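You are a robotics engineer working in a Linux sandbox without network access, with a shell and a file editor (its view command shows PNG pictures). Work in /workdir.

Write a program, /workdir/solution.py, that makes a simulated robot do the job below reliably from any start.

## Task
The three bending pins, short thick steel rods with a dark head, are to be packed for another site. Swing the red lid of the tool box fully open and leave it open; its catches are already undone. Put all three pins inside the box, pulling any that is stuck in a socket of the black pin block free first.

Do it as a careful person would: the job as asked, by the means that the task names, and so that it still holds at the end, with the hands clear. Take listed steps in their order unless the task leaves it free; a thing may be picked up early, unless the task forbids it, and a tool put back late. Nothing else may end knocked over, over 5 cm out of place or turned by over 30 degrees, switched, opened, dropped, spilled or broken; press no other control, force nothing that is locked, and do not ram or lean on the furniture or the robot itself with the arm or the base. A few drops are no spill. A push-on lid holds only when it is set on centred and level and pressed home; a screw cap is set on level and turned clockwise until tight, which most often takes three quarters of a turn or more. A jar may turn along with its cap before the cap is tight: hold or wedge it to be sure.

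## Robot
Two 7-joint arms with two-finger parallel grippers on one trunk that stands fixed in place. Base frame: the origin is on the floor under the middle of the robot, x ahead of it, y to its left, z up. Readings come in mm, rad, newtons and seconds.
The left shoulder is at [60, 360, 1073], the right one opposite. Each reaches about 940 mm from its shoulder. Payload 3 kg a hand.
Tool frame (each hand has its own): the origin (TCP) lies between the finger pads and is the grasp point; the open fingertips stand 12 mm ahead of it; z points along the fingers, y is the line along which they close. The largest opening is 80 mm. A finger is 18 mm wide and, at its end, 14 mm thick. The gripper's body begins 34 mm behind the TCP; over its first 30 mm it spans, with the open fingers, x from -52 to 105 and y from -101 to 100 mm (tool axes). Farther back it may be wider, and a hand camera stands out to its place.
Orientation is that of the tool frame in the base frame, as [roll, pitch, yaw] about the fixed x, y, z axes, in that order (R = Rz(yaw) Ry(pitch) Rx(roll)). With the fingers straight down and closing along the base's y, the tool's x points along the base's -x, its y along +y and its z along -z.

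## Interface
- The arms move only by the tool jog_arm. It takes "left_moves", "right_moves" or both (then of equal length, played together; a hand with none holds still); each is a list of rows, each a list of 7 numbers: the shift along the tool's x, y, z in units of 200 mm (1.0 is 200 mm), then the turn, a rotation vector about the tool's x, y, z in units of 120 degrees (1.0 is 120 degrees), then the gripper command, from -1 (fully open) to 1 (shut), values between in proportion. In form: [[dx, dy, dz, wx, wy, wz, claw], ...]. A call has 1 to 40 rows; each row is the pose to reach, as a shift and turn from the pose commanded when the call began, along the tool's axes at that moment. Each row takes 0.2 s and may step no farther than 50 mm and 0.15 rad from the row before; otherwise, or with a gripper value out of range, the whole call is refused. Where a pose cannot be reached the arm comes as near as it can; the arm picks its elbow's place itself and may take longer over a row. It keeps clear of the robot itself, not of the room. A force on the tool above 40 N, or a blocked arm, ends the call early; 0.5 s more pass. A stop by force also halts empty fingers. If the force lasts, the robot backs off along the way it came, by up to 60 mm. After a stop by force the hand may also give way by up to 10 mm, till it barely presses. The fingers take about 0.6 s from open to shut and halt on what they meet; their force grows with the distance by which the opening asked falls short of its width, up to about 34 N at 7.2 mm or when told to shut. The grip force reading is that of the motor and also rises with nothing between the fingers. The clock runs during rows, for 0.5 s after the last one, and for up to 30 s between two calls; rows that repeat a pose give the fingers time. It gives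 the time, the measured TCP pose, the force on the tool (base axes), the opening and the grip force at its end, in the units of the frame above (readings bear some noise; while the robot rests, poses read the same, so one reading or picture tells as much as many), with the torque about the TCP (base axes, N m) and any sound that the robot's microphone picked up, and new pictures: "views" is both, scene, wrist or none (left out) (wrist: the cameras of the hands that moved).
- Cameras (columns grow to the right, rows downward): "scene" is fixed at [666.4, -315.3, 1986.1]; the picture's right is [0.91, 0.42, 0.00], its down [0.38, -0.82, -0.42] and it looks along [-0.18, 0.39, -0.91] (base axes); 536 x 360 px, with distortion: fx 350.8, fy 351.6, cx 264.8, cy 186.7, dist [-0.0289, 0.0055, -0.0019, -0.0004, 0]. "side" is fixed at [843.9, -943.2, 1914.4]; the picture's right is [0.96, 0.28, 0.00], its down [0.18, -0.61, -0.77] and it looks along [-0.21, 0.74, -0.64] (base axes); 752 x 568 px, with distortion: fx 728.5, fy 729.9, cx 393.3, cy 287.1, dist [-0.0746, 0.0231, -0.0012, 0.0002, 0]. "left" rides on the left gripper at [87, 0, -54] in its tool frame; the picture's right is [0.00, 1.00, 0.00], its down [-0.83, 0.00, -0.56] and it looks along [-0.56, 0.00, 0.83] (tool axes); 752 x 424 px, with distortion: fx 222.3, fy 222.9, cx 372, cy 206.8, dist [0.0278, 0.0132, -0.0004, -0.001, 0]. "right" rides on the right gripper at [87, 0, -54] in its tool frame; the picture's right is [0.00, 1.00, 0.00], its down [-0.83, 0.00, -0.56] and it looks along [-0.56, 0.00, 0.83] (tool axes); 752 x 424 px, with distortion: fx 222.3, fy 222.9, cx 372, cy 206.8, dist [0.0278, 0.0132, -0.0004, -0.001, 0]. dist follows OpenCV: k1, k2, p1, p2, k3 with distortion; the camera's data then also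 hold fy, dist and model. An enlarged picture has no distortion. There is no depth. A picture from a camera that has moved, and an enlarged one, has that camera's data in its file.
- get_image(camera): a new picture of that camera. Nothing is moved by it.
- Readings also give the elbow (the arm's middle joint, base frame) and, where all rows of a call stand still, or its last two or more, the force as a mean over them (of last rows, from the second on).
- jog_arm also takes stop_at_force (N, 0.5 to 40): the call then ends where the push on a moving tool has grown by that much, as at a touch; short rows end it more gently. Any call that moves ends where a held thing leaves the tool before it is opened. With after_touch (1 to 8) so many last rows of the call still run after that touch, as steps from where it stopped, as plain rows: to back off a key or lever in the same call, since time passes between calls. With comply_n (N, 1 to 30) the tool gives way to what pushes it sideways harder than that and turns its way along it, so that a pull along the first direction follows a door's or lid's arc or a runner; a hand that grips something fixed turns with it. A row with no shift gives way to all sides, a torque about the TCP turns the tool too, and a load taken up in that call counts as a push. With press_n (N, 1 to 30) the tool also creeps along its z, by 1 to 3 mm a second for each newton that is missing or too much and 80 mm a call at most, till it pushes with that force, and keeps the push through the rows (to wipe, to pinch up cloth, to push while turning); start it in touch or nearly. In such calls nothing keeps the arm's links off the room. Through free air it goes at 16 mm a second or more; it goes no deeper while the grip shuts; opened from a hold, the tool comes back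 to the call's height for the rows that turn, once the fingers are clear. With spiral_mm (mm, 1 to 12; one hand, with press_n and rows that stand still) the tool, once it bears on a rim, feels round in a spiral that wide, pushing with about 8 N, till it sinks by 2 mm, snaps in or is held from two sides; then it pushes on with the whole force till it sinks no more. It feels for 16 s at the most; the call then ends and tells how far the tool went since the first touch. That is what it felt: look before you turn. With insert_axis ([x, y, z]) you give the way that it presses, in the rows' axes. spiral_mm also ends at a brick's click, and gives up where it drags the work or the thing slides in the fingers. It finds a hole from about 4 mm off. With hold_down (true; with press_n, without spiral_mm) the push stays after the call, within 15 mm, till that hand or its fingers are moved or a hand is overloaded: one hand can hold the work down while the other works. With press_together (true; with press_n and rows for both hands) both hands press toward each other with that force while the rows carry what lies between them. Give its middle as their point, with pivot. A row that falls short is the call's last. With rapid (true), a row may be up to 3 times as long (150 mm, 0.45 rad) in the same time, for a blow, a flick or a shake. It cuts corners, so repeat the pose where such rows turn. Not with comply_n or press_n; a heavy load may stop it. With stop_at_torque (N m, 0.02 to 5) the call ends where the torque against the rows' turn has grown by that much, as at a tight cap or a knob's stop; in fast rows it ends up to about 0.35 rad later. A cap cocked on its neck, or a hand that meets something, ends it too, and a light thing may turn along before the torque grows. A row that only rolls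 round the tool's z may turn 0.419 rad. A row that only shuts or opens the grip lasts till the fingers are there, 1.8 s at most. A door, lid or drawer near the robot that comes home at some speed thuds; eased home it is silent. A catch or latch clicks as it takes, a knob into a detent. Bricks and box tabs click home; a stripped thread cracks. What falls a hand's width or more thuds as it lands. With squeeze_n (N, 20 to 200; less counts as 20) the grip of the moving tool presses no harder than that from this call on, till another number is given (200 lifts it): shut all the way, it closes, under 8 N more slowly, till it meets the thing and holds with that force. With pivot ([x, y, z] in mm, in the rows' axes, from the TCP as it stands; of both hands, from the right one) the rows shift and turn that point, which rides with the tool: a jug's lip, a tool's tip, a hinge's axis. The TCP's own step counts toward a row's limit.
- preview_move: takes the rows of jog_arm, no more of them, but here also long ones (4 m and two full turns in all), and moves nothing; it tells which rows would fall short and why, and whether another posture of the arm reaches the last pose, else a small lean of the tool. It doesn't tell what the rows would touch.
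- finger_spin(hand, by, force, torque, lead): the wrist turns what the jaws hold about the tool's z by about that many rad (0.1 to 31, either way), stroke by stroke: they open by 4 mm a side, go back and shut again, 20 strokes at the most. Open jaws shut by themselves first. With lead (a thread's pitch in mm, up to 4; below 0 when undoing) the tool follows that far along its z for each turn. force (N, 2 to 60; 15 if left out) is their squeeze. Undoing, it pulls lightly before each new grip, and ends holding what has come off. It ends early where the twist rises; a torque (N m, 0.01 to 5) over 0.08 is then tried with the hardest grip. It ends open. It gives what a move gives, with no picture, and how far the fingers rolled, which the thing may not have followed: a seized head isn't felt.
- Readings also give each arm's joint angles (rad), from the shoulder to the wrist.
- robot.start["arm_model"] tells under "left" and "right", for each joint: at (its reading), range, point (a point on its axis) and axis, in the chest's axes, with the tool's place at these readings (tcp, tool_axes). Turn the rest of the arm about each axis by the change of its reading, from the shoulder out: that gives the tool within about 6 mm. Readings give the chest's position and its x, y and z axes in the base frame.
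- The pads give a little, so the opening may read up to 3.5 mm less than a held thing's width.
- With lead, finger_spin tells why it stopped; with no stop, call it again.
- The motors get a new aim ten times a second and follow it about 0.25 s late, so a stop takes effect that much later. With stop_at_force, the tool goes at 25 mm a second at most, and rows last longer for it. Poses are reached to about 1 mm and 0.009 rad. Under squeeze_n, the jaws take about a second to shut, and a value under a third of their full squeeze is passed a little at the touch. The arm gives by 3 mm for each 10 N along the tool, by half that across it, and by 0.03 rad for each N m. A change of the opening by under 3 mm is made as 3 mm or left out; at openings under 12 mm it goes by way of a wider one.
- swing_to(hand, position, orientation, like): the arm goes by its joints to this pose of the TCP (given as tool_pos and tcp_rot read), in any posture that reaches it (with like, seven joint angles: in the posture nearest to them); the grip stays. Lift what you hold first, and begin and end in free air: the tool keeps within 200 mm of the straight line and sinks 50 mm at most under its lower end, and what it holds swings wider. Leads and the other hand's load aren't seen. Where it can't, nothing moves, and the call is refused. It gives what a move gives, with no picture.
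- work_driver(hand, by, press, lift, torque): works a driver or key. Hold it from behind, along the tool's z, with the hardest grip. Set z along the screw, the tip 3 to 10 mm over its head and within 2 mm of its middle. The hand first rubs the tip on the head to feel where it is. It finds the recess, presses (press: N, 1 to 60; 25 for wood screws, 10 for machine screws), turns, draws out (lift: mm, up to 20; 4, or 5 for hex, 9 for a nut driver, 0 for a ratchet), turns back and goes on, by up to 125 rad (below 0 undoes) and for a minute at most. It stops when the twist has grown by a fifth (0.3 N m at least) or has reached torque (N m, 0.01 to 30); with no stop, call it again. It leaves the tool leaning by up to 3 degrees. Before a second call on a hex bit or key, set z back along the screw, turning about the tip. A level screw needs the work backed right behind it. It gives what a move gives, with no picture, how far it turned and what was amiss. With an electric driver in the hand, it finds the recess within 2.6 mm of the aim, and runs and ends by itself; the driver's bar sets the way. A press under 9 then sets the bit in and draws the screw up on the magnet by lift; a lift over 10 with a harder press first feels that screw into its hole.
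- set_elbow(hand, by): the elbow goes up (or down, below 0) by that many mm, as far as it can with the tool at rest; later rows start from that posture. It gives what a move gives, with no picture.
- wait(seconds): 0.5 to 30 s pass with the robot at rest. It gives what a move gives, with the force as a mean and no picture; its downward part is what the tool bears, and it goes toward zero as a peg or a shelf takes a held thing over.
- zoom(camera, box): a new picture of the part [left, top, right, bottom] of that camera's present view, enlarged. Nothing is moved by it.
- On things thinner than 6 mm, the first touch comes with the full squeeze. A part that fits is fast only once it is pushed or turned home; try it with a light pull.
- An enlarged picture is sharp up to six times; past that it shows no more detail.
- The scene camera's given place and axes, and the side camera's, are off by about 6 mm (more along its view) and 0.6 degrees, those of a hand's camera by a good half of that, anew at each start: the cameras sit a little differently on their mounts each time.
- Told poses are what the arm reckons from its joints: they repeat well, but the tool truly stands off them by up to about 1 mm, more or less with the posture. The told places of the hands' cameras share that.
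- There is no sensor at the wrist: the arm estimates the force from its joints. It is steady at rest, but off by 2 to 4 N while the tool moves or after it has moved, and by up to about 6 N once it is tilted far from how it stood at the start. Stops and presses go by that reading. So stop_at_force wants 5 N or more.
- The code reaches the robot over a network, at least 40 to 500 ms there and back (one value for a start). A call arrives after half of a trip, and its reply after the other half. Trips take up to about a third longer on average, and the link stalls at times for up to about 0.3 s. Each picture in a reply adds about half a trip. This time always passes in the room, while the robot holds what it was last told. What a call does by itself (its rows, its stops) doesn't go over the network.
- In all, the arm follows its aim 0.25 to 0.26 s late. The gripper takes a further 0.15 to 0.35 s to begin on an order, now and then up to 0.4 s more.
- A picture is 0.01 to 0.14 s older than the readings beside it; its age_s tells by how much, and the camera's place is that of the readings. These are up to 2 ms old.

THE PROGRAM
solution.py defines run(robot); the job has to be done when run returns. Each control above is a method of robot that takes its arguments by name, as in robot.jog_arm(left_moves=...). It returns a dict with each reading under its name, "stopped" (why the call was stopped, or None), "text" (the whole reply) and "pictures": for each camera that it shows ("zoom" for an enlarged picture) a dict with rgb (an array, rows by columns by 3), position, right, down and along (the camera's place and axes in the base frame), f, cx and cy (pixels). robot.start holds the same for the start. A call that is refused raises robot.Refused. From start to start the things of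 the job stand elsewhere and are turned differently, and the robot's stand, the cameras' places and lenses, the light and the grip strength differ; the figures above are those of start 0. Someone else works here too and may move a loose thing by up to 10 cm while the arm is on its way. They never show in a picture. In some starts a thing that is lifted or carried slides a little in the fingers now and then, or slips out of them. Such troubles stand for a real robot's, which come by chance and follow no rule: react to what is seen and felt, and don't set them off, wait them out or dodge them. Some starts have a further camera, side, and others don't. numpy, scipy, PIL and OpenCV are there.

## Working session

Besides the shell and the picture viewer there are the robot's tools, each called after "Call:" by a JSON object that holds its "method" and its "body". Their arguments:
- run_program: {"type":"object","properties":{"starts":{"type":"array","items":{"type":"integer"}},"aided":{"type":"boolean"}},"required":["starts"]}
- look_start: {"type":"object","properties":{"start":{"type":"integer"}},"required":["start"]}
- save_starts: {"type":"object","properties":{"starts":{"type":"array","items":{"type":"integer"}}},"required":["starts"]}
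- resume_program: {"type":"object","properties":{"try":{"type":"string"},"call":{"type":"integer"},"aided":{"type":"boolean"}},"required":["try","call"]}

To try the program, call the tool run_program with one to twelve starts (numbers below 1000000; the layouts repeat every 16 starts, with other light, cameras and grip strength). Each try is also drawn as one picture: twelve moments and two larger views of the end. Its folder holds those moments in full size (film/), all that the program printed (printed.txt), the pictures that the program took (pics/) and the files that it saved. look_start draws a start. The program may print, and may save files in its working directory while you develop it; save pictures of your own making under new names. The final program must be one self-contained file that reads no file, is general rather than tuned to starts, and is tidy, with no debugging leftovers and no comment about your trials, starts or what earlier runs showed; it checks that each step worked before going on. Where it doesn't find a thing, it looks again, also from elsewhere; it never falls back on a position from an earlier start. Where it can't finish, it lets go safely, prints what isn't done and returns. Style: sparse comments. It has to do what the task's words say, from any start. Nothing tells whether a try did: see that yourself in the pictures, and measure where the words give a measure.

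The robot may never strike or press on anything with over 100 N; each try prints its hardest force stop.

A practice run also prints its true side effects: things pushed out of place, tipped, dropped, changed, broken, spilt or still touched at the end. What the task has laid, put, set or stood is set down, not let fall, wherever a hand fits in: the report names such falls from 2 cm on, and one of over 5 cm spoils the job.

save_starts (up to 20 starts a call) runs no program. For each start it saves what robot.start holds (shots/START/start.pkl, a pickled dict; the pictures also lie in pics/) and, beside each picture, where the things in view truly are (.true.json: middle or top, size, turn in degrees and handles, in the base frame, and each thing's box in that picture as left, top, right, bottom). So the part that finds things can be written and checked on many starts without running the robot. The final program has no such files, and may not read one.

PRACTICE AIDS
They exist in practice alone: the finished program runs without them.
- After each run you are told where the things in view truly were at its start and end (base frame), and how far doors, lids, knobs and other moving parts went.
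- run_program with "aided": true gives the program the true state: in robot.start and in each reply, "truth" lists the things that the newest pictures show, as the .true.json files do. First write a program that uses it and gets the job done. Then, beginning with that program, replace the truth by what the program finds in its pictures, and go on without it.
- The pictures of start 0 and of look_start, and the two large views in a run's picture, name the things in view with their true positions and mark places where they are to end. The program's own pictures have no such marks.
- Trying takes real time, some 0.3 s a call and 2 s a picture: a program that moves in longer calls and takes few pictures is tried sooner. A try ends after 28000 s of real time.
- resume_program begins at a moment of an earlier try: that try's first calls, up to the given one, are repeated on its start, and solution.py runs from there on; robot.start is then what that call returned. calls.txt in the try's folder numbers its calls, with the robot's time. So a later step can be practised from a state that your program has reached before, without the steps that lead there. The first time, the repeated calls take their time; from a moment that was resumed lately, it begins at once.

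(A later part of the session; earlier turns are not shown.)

View /workdir/view/side_0.png

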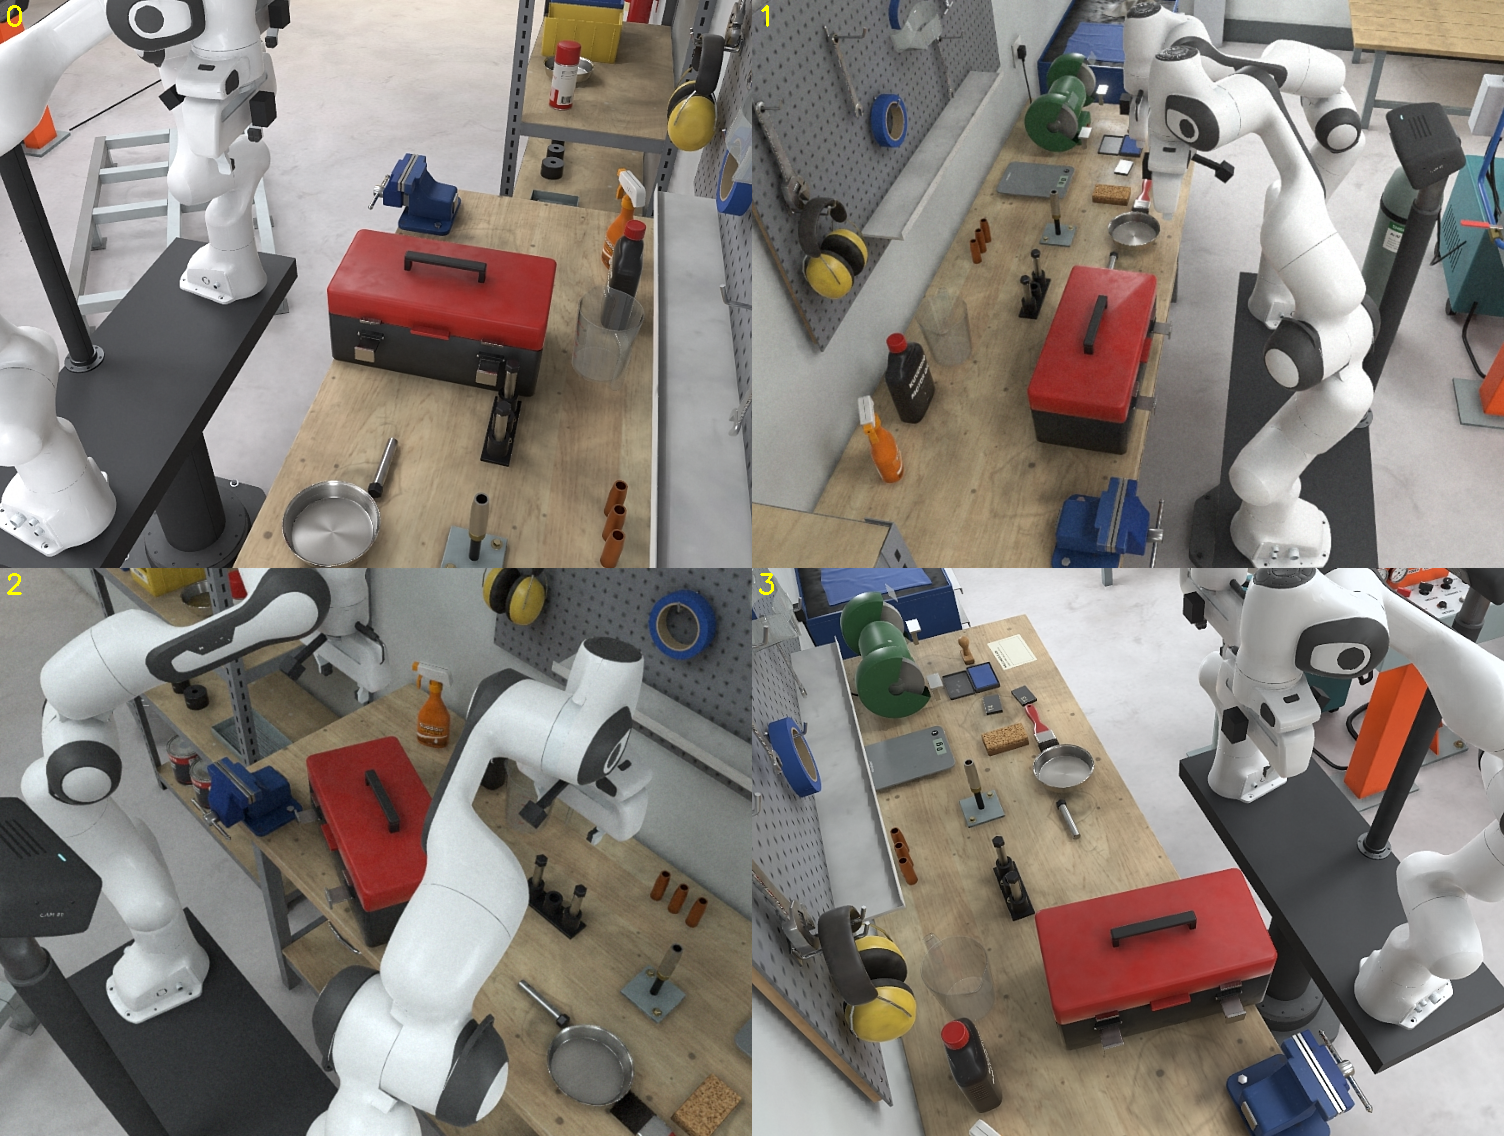

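View /workdir/view/side_4.png

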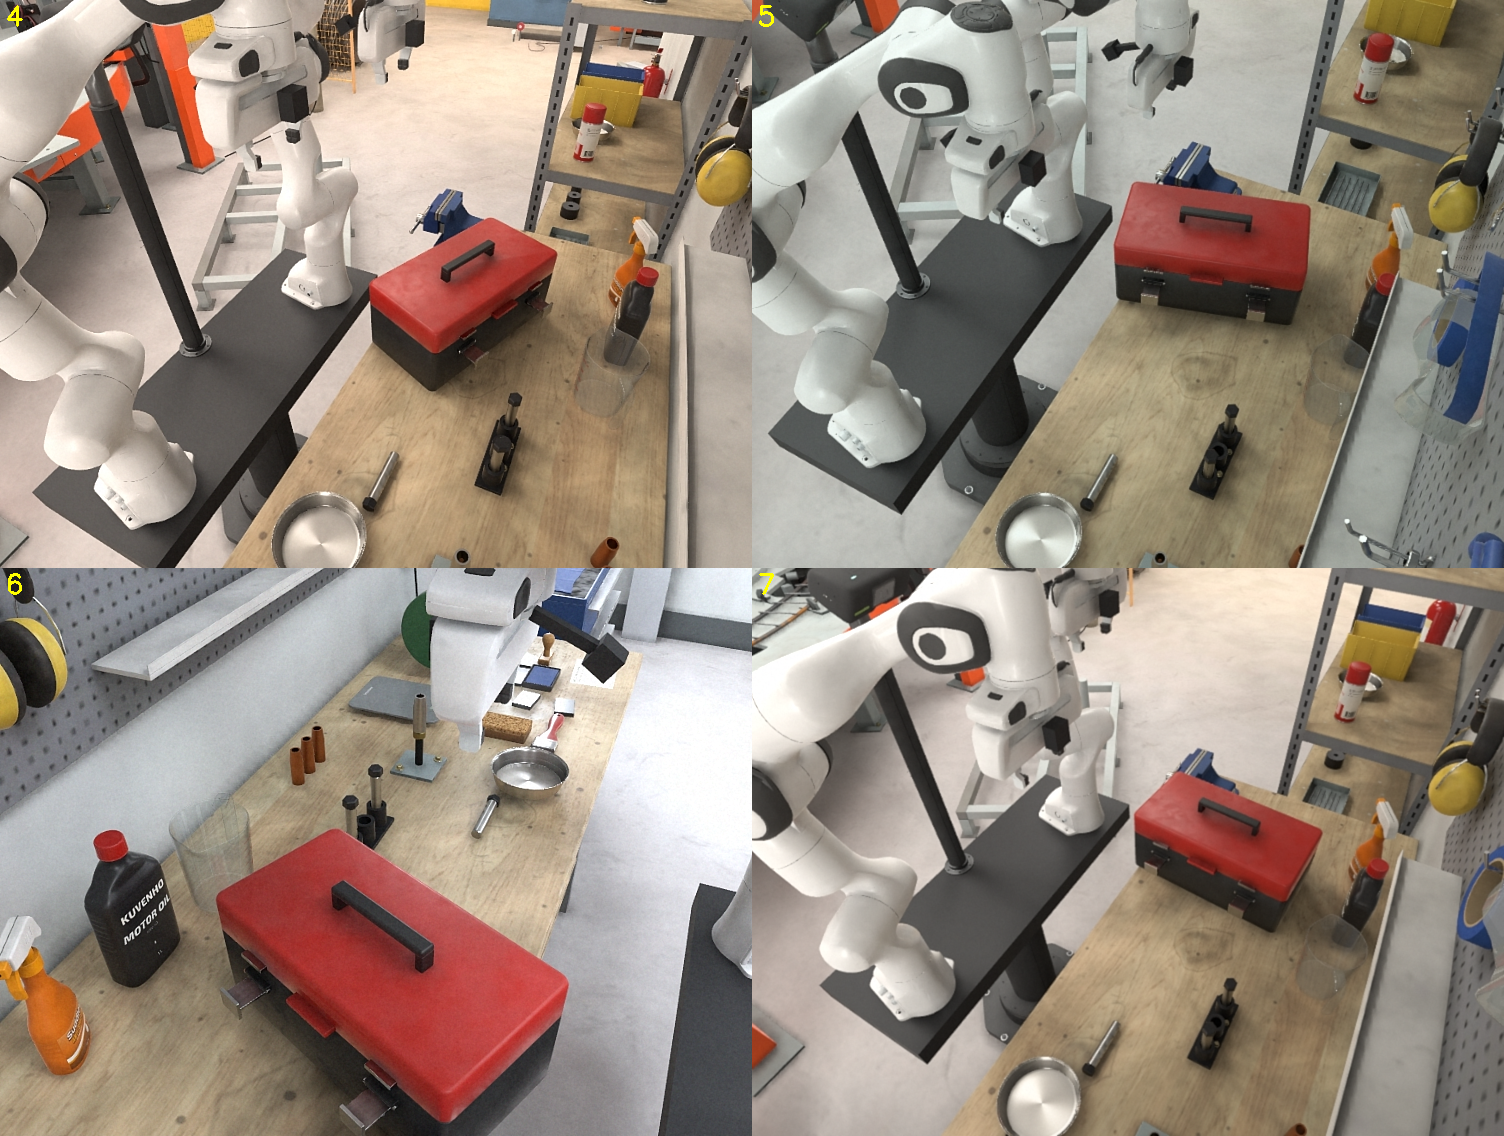

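View /workdir/view/side_8.png

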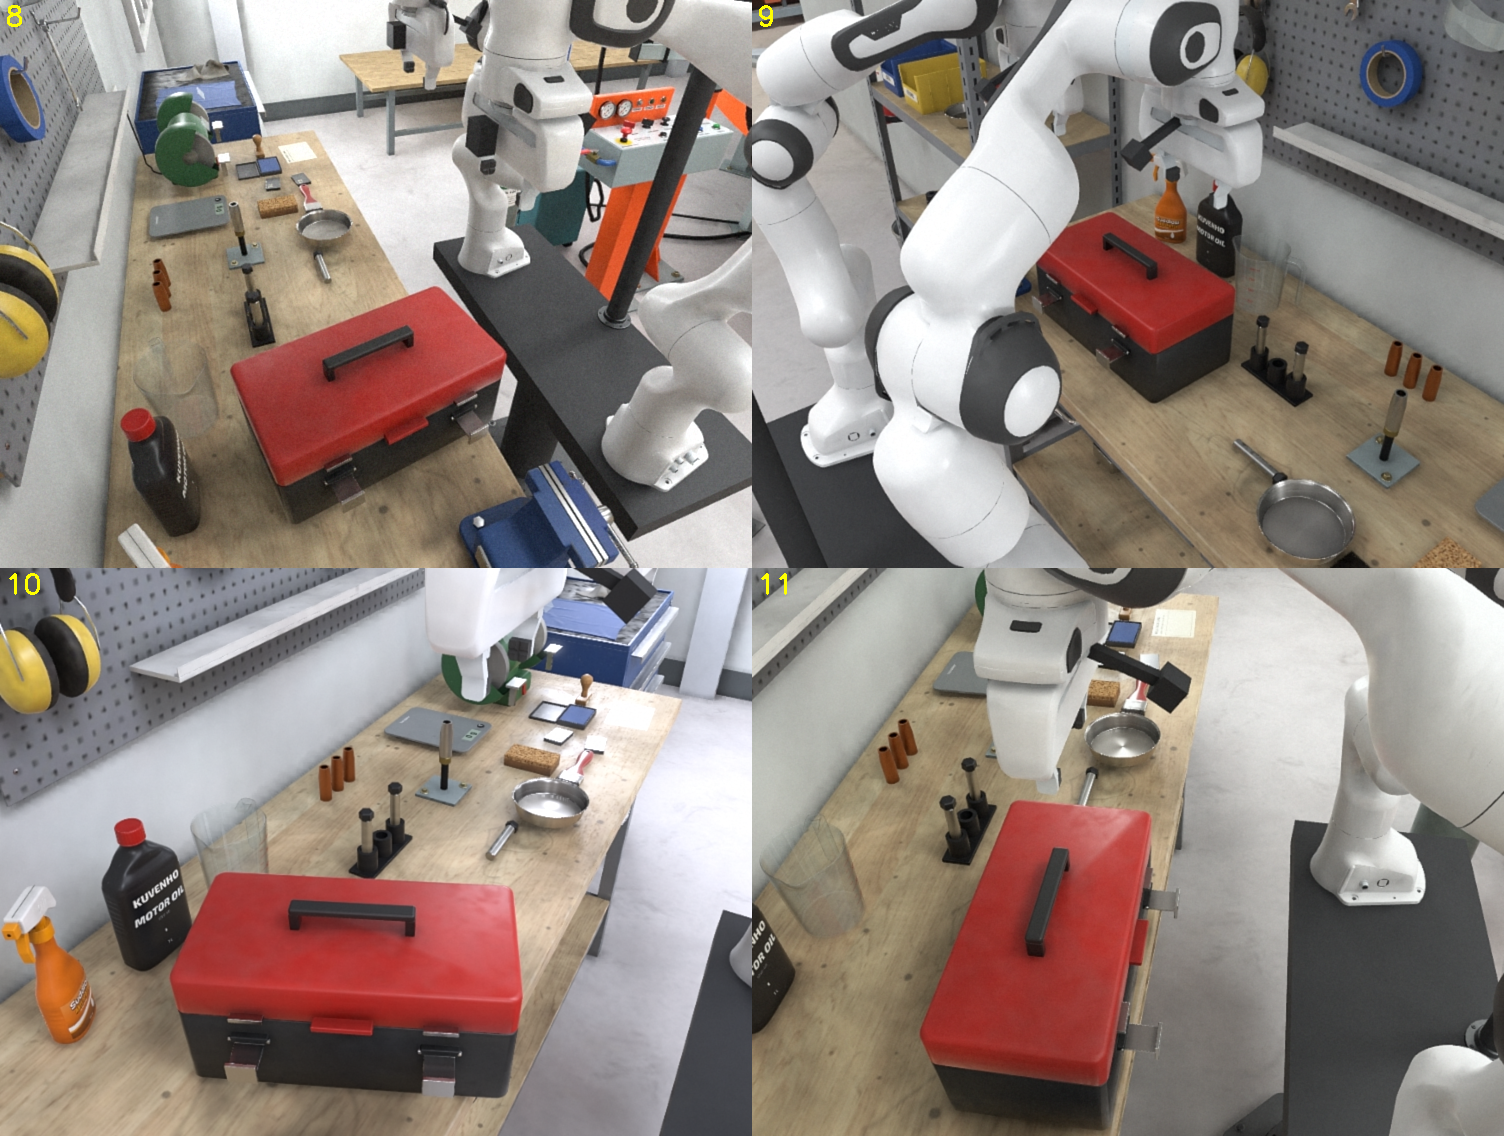

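View /workdir/view/side_12.png

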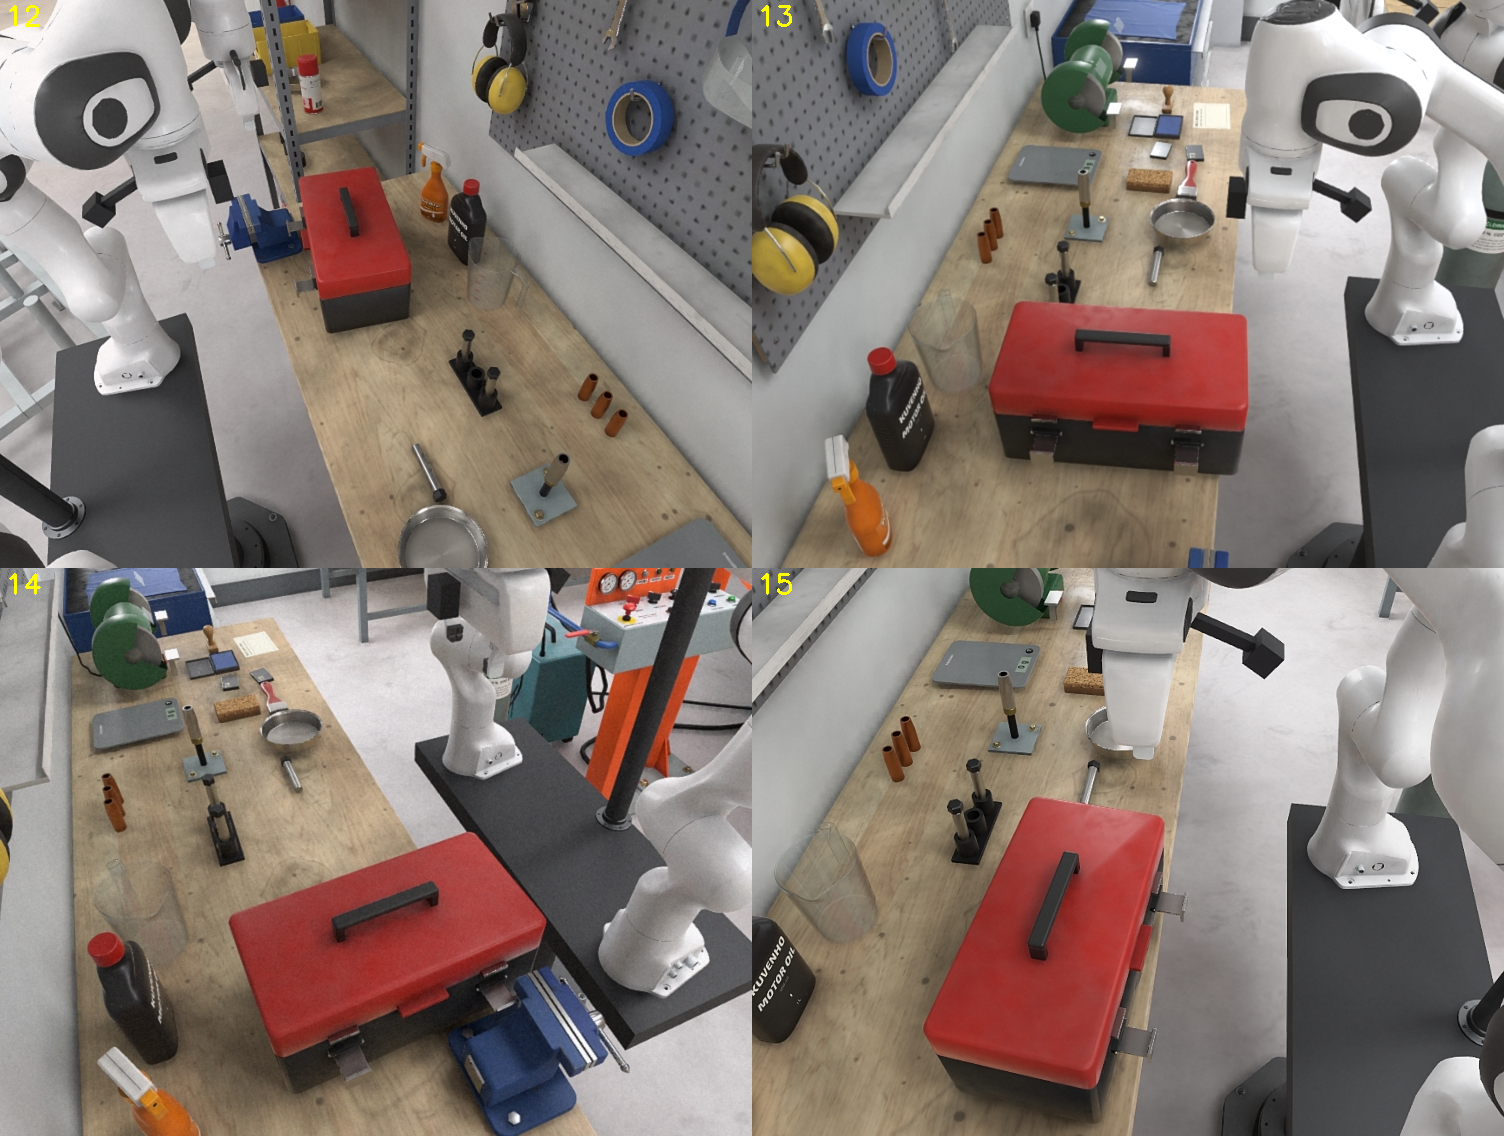

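View /workdir/view/scene_0.png

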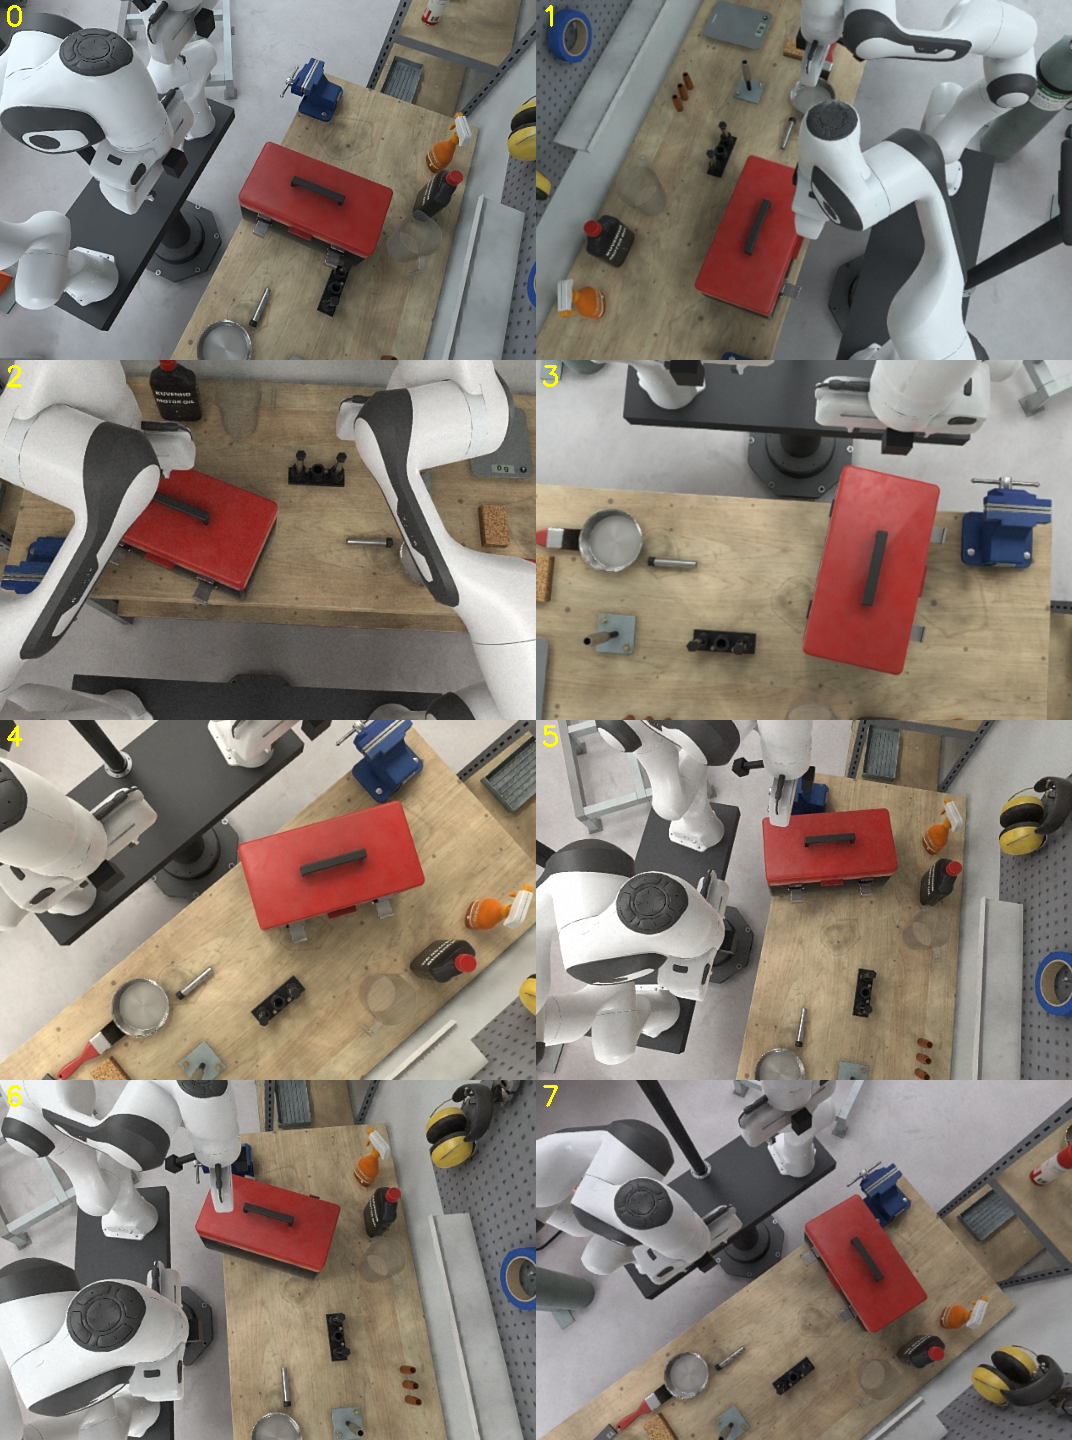

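View /workdir/view/left_0.png

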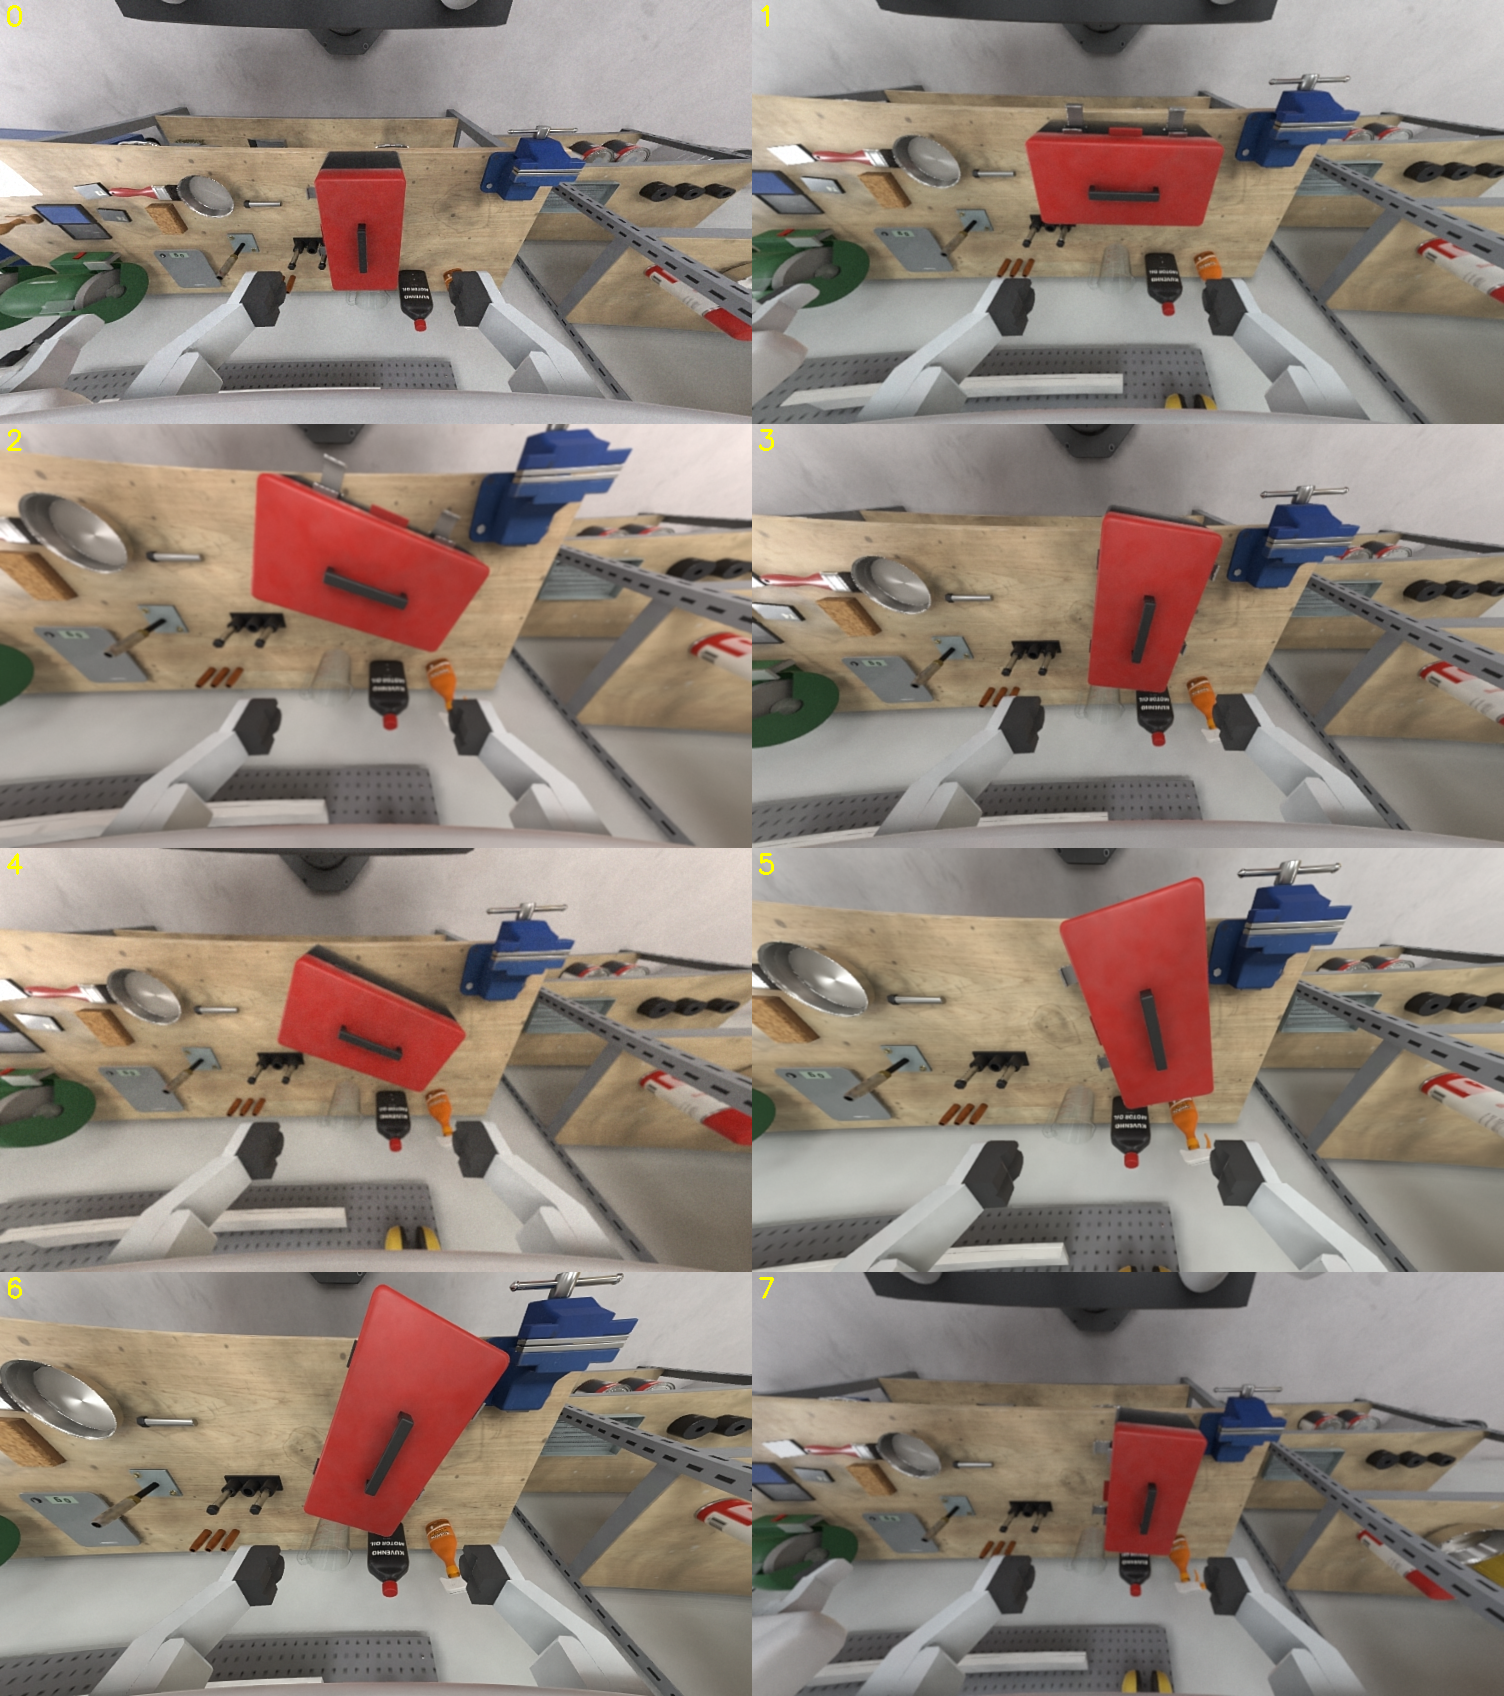

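```bash
mkdir -p /workdir/dev && cd /workdir && cat > dev/base.py <<'EOF'
import numpy as np, cv2, pickle
from scipy.spatial.transform import Rotation as Rot
np.set_printoptions(precision=2, suppress=True, linewidth=160)
A=np.array
def unit(v): v=np.asarray(v,float); return v/np.linalg.norm(v)
def frame(z,y):
    z=unit(z); y=unit(np.asarray(y,float)-z*np.dot(y,z)); return np.column_stack([np.cross(y,z),y,z])
def rot(axis,a): return Rot.from_rotvec(unit(axis)*a).as_matrix()
class Bot:
    def __init__(s,robot):
        s.r=robot; s.last=robot.start; s.claw={h:1-robot.start[h+'_opening']/40 for h in('left','right')}
        s.claw={h:float(np.clip(v,-1,1)) for h,v in s.claw.items()}
    def pose(s,h): return A(s.last[h+'_tool_pos'],float), Rot.from_euler('xyz',s.last[h+'_tcp_rot']).as_matrix()
    def show(s,h,tag=''):
        l=s.last; print(tag,h,'t',l['clock'],'p',l[h+'_tool_pos'],'F',l[h+'_ft_force'],'T',l[h+'_wrist_torque'],'op',l[h+'_opening'],'gf',l[h+'_grasp_force'],'q',l[h+'_joint angles'],'stop',l['stopped'], [x for x in l['text'].split('\n') if 'sound' in x.lower() or 'heard' in x.lower()])
    def path(s,h,way,claw=None,step=40,astep=0.13,hold=0,**kw):
        p,R=s.pose(h); pts=[]
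        if claw is not None: s.claw[h]=claw
        for p1,R1 in way:
            p1=A(p1,float); w=Rot.from_matrix(R.T@R1).as_rotvec()
            n=max(1,int(np.ceil(max(np.linalg.norm(p1-p)/step,np.linalg.norm(w)/astep))))
            for i in range(1,n+1): pts.append((p+(p1-p)*i/n,R@Rot.from_rotvec(w*i/n).as_matrix()))
            p,R=p1,R1
        pts+=[pts[-1]]*hold
        while pts:
            p0,R0=s.pose(h); ch,pts=pts[:40],pts[40:]
            rows=[[*map(float,R0.T@(p-p0)/200),*map(float,Rot.from_matrix(R0.T@R).as_rotvec()/np.radians(120)),s.claw[h]] for p,R in ch]
            s.last=s.r.jog_arm(**{h+'_moves':rows},**kw)
            if s.last['stopped']: print('STOP',s.last['stopped']); break
        return s.last
    def go(s,h,p,R,**kw): return s.path(h,[(p,R)],**kw)
    def grip(s,h,c,n=4,**kw):
        s.claw[h]=c; s.last=s.r.jog_arm(**{h+'_moves':[[0,0,0,0,0,0,c]]*n},**kw); return s.last
def project(c,P):
    P=np.atleast_2d(P)-c['position']; x=P@c['right']/(P@c['along']); y=P@c['down']/(P@c['along'])
    k1,k2,p1,p2,k3=c.get('dist',[0]*5) if c.get('dist') is not None else [0]*5
    r=x*x+y*y; g=1+k1*r+k2*r*r+k3*r**3
    return np.column_stack([c['f']*(x*g+2*p1*x*y+p2*(r+2*x*x))+c['cx'],c.get('fy',c['f'])*(y*g+p1*(r+2*y*y)+2*p2*x*y)+c['cy']])
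def zoom_at(robot,cam,c,P,half,aspect=None):
    u,v=project(c,P)[0]; H,W=c['rgb'].shape[:2]; hv=half*(aspect or H/W)
    l=int(np.clip(u-half,0,W-2*half)); t=int(np.clip(v-hv,0,H-2*hv))
    return robot.zoom(camera=cam,box=[l,t,int(l+2*half),int(t+2*hv)])
def things(rep,name):
    t=rep['truth']; t=t['things'] if isinstance(t,dict) else t
    return [o for o in t if o['name']==name]
EOF
cat > dev/probe1.py <<'EOF'
def run(robot):
    b=Bot(robot); s=robot.start
    print(s['truth'])
    c=s['pictures']['side']
    zoom_at(robot,'side',c,[644,0,1030],130)
    zoom_at(robot,'side',c,[798,-80,960],70)
    zoom_at(robot,'side',c,b.pose('right')[0]+[0,0,80],150)
    D=frame([0,0,-1],[0,1,0])@rot([0,0,1],0)
    print(D)
    r=b.go('right',[644,-130,1230],D,views='wrist'); b.show('right'); print(r['text'])
    c=r['pictures']['right']
    r=zoom_at(robot,'right',c,[644,20,1050],120); print(r['text']); print({k:(v if k!='rgb' else v.shape) for k,v in r['pictures']['zoom'].items()})
    zoom_at(robot,'right',c,[798,-80,960],64)
    zoom_at(robot,'right',c,[620,-217,910],64)
    # camera looking along +y at the tab
    R=rot([0,0,1],np.pi/2)@D
    r=b.go('right',[644,-110,1130],R,views='wrist'); b.show('right')
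    c=r['pictures']['right']
    zoom_at(robot,'right',c,[644,0,1030],100)
    c=robot.get_image(camera='side')['pictures']['side']
    zoom_at(robot,'side',c,b.pose('right')[0]+[0,0,80],150)
    rows=[[0,0,0.5,0,0,0,-1],[3,0,0.5,0,0,0,-1],[-4,0,0.5,0,0,0,-1]]
    r=robot.preview_move(right_moves=rows); print(r)
EOF
cat dev/base.py dev/probe1.py > solution.py
```

```text
(no output)
```

Call:
{"method": "run_program", "body": {"starts": [0], "aided": true}}

```text
start 0: the program ran to its end; ended at 7 s after 12 calls; force stops 0; side effects: none; picture: runs/002_start0/film.png
truly, at the start (base frame, mm): tool box lid middle [643.0, 109.0, 1067.0], turned to -0.0 degrees (shut 0.0, open 105.0); bending pin middle [798.0, -130.0, 965.0], turned 0.0 degrees; tool box middle [643.0, 110.0, 963.0], turned 0.0 degrees; bending pin middle [798.0, -30.0, 965.0], turned 0.0 degrees; bending pin middle [620.0, -217.0, 910.0], turned 0.0 degrees
truly, at the end (base frame, mm): tool box lid middle [643.0, 109.0, 1067.0], turned to -0.0 degrees (shut 0.0, open 105.0); bending pin middle [798.0, -130.0, 965.0], turned 0.0 degrees; tool box middle [643.0, 110.0, 963.0], turned 0.0 degrees; bending pin middle [798.0, -30.0, 965.0], turned 0.0 degrees; bending pin middle [620.0, -217.0, 910.0], turned 0.0 degrees; left tool box catch middle [532.0, -23.0, 986.0], turned to 90.0 degrees (shut 0.0, open 90.0); right tool box catch middle [756.0, -21.0, 986.0], turned to 90.0 degrees (shut 0.0, open 90.0); spattered gas nozzle middle [798.0, -340.0, 1022.0], turned 0.0 degrees; steel parts dish middle [578.0, -360.0, 921.0], turned 0.0 degrees; copper gas nozzle middle [998.0, -200.0, 936.0], turned 0.0 degrees; measuring jug middle [958.0, 120.0, 972.0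], turned -70.0 degrees; copper gas nozzle middle [998.0, -245.0, 936.0], turned 0.0 degrees; copper gas nozzle middle [998.0, -290.0, 936.0], turned 0.0 degrees
truly, parts that move: tool box lid turns from 0 (shut) to 105 (open) degrees: -0 at the start, -0 to -0 on the way, -0 at the end; left tool box catch turns from 0 (shut) to 90 (open) degrees: 90 at the start, 90 to 90 on the way, 90 at the end; right tool box catch turns from 0 (shut) to 90 (open) degrees: 90 at the start, 90 to 90 on the way, 90 at the end
147] stop None []
{'stopped': None, 'text': 'right hand would fall short: row 3 (row 3: the arm is stretched; short by 521.0 mm and 0.0 rad; no clear posture reaches the last pose from here)', 'right hand would fall short': 'row 3 (row 3: the arm is stretched; short by 521.0 mm and 0.0 rad; no clear posture reaches the last pose from here)', 'truth': [{'name': 'tool box lid', 'centre': [643.0, 109.0, 1067.0], 'handles': [[644.0, -2.0, 1030.0]], 'moves': 'turns', 'axis': [-1.0, -0.01, 0.0], 'pivot': [642.0, 218.0, 1024.0], 'now': -0.0, 'shut_open': [0.0, 105.0]}, {'name': 'bending pin', 'centre': [798.0, -130.0, 965.0], 'size': [26.0, 23.0, 115.0], 'yaw': 0.0, 'tilt': 0, 'foot_top_z': [908.0, 1023.0]}, {'name': 'tool box', 'centre': [643.0, 110.0, 963.0], 'size': [400.0, 223.0, 127.0], 'yaw': 0.0, 'tilt': 0, 'foot_top_z': [900.0, 1027.0]}, {'name': 'bending pin', 'centre': [798.0, -30.0, 965.0], 'size': [26.0, 23.0, 115.0], 'yaw': 0.0, 'tilt': 0, 'foot_top_z': [908.0, 1023.0]}, {'name': 'bending pin', 'centre': [620.0, -217.0, 910.0], 'size': [26.0, 23.0, 115.0], 'yaw': 0.0, 'tilt': 89, 'foot_top_z': [898.0, 923.0]}, {'name': 'left tool box catch', 'centre': [532.0, -23.0, 986.0], 'handles': [[532.0, -40.0, 976.0]], 'moves': 'turns', 'axis': [1.0, 0.01, 0.0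], 'pivot': [532.0, 1.0, 993.0], 'now': 90.0, 'shut_open': [0.0, 90.0]}, {'name': 'right tool box catch', 'centre': [756.0, -21.0, 986.0], 'handles': [[756.0, -38.0, 976.0]], 'moves': 'turns', 'axis': [1.0, 0.01, 0.0], 'pivot': [756.0, 3.0, 993.0], 'now': 90.0, 'shut_open': [0.0, 90.0]}, {'name': 'spattered gas nozzle', 'centre': [798.0, -340.0, 1022.0], 'size': [26.0, 26.0, 73.0], 'yaw': 0.0, 'tilt': 0, 'foot_top_z': [985.0, 1058.0]}, {'name': 'steel parts dish', 'centre': [578.0, -360.0, 921.0], 'size': [150.0, 146.0, 42.0], 'yaw': 0.0, 'tilt': 0, 'foot_top_z': [900.0, 942.0]}, {'name': 'copper gas nozzle', 'centre': [998.0, -200.0, 936.0], 'size': [26.0, 26.0, 73.0], 'yaw': 0.0, 'tilt': 0, 'foot_top_z': [900.0, 973.0]}, {'name': 'measuring jug', 'centre': [958.0, 120.0, 972.0], 'size': [173.0, 120.0, 145.0], 'yaw': -70.0, 'tilt': 0, 'foot_top_z': [900.0, 1045.0], 'handles': [[985.0, 44.0, 980.0]]}, {'name': 'copper gas nozzle', 'centre': [998.0, -245.0, 936.0], 'size': [26.0, 26.0, 73.0], 'yaw': 0.0, 'tilt': 0, 'foot_top_z': [900.0, 973.0]}, {'name': 'copper gas nozzle', 'centre': [998.0, -290.0, 936.0], 'size': [26.0, 26.0, 73.0], 'yaw': 0.0, 'tilt': 0, 'foot_top_z': [900.0, 973.0]}], 'pictures': {}}
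```

```bash
cd /workdir; ls -R runs/002_start0 | head -60; cut -c1-400 runs/002_start0/printed.txt | head -70; cat runs/002_start0/calls.txt | cut -c1-200
```

```text
runs/002_start0:
calls.txt
film
film.png
pics
printed.txt
solution.py

runs/002_start0/film:
00_0s.png
01_0s.png
02_0s.png
03_6s.png
04_6s.png
05_6s.png
06_6s.png
07_6s.png
08_6s.png
09_7s.png
10_7s.png
11_7s.png

runs/002_start0/pics:
000_left.json
000_left.png
000_right.json
000_right.png
000_scene.json
000_scene.png
000_side.json
000_side.png
001_zoom.json
001_zoom.png
002_zoom.json
002_zoom.png
003_zoom.json
003_zoom.png
004_right.json
004_right.png
005_zoom.json
005_zoom.png
006_zoom.json
006_zoom.png
007_zoom.json
007_zoom.png
008_right.json
008_right.png
010_zoom.json
010_zoom.png
011_side.json
011_side.png
012_zoom.json
012_zoom.png
[{'name': 'tool box lid', 'centre': [643.0, 109.0, 1067.0], 'handles': [[644.0, -2.0, 1030.0]], 'moves': 'turns', 'axis': [-1.0, -0.01, 0.0], 'pivot': [642.0, 218.0, 1024.0], 'now': -0.0, 'shut_open': [0.0, 105.0]}, {'name': 'bending pin', 'centre': [798.0, -130.0, 965.0], 'size': [26.0, 23.0, 115.0], 'yaw': 0.0, 'tilt': 0, 'foot_top_z': [908.0, 1023.0]}, {'name': 'tool box', 'centre': [643.0, 110
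[[-1.  0.  0.]
 [ 0.  1.  0.]
 [ 0.  0. -1.]]
 right t 2.8 p [643.8, -130.1, 1230.7] F [-1.2, 0.1, 1.3] T [-0.09, -0.29, 0.03] op 80.0 gf 0.0 q [0.4, 0.239, -0.03, 1.347, 0.009, 1.557, 0.37] stop None []
clock: 2.8
left_tool_pos: [306.1, 135.8, 1462.6]
left_tcp_rot: [3.141, 0.0, 3.138]
left_ft_force: [-1.0, -2.0, -0.6]
left_wrist_torque: [0.54, -0.03, 0.11]
left_opening: 80.0
left_grasp_force: 0.2
left_joint angles: [0.51, -0.377, 0.138, 1.388, 0.059, 2.128, 0.667]
left_elbow: [18.8, 370.0, 1397.0]
right_tool_pos: [643.8, -130.1, 1230.7]
right_tcp_rot: [3.14, -0.001, -3.14]
right_ft_force: [-1.2, 0.1, 1.3]
right_wrist_torque: [-0.09, -0.29, 0.03]
right_opening: 80.0
right_grasp_force: 0.0
right_joint angles: [0.4, 0.239, -0.03, 1.347, 0.009, 1.557, 0.37]
right_elbow: [204.0, -302.2, 1361.0]
right joints allow a turn about the tool's z of: [1.745, -4.014]
chest position: [-0.4, 0.0, 1073.0]
chest axes: [[1.0, 0.0, 0.0004], [0.0, 1.0, 0.0], [-0.0004, 0.0, 1.0]]
3.15 times; it has an f, cx and cy of its own
{'position': array([ 557.8, -130.5, 1282.5]), 'right': array([-0.,  1., -0.]), 'down': array([0.83, 0.  , 0.56]), 'along': array([ 0.56,  0.  , -0.83]), 'f': 700.5, 'cx': -42.2, 'cy': 382.1, 'age_s': 0.021, 'rgb': (421, 752, 3)}
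 right t 6.4 p [644.4, -110.6, 1129.6] F [-0.8, 1.2, 2.1] T [-0.35, -0.08, -0.04] op 80.0 gf 0.0 q [0.3, 0.243, 0.117, 1.602, -0.033, 1.299, -1.147] stop None []
{'stopped': None, 'text': 'right hand would fall short: row 3 (row 3: the arm is stretched; short by 521.0 mm and 0.0 rad; no clear posture reaches the last pose from here)', 'right hand would fall short': 'row 3 (row 3: the arm is stretched; short by 521.0 mm and 0.0 rad; no clear posture reaches the last pose from here)', 'truth': [{'name': 'tool box lid', 'centre': [643.0, 109.0, 1067.0], 'hand
1 0.1 s zoom
2 0.2 s zoom
3 0.3 s zoom
4 2.8 s jog_arm
5 2.9 s zoom
6 3.0 s zoom
7 3.1 s zoom
8 6.4 s jog_arm
9 6.5 s zoom
10 6.6 s get_image
11 6.7 s zoom
12 6.8 s preview_move
```

```bash
cd /workdir; cat > dev/mont.py <<'EOF'
import sys,cv2,numpy as np
def mont(out,files,cols=2,w=752):
    ims=[]
    for f in files:
        im=cv2.imread(f) if isinstance(f,str) else f
        im=cv2.resize(im,(w,int(im.shape[0]*w/im.shape[1])),interpolation=cv2.INTER_AREA)
        if isinstance(f,str): cv2.putText(im,f.split('/')[-1][:-4],(5,18),0,0.55,(0,255,255),1)
        ims.append(im)
    rows=[]
    for j in range(0,len(ims),cols):
        r=ims[j:j+cols]; h=max(i.shape[0] for i in r)
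        r=[np.pad(i,((0,h-i.shape[0]),(0,0),(0,0))) for i in r]+[np.zeros((h,w,3),np.uint8)]*(cols-len(r))
        rows.append(np.hstack(r))
    cv2.imwrite(out,np.vstack(rows))
if __name__=='__main__': mont(sys.argv[1],sys.argv[4:],int(sys.argv[2]),int(sys.argv[3]))
EOF
cd runs/002_start0/pics; python3 /workdir/dev/mont.py /workdir/view/a.png 2 752 001_zoom.png 002_zoom.png 003_zoom.png 012_zoom.png;  python3 /workdir/dev/mont.py /workdir/view/b.png 2 752 004_right.png 005_zoom.png 006_zoom.png 007_zoom.png 008_right.png 010_zoom.png
```

```text
(no output)
```

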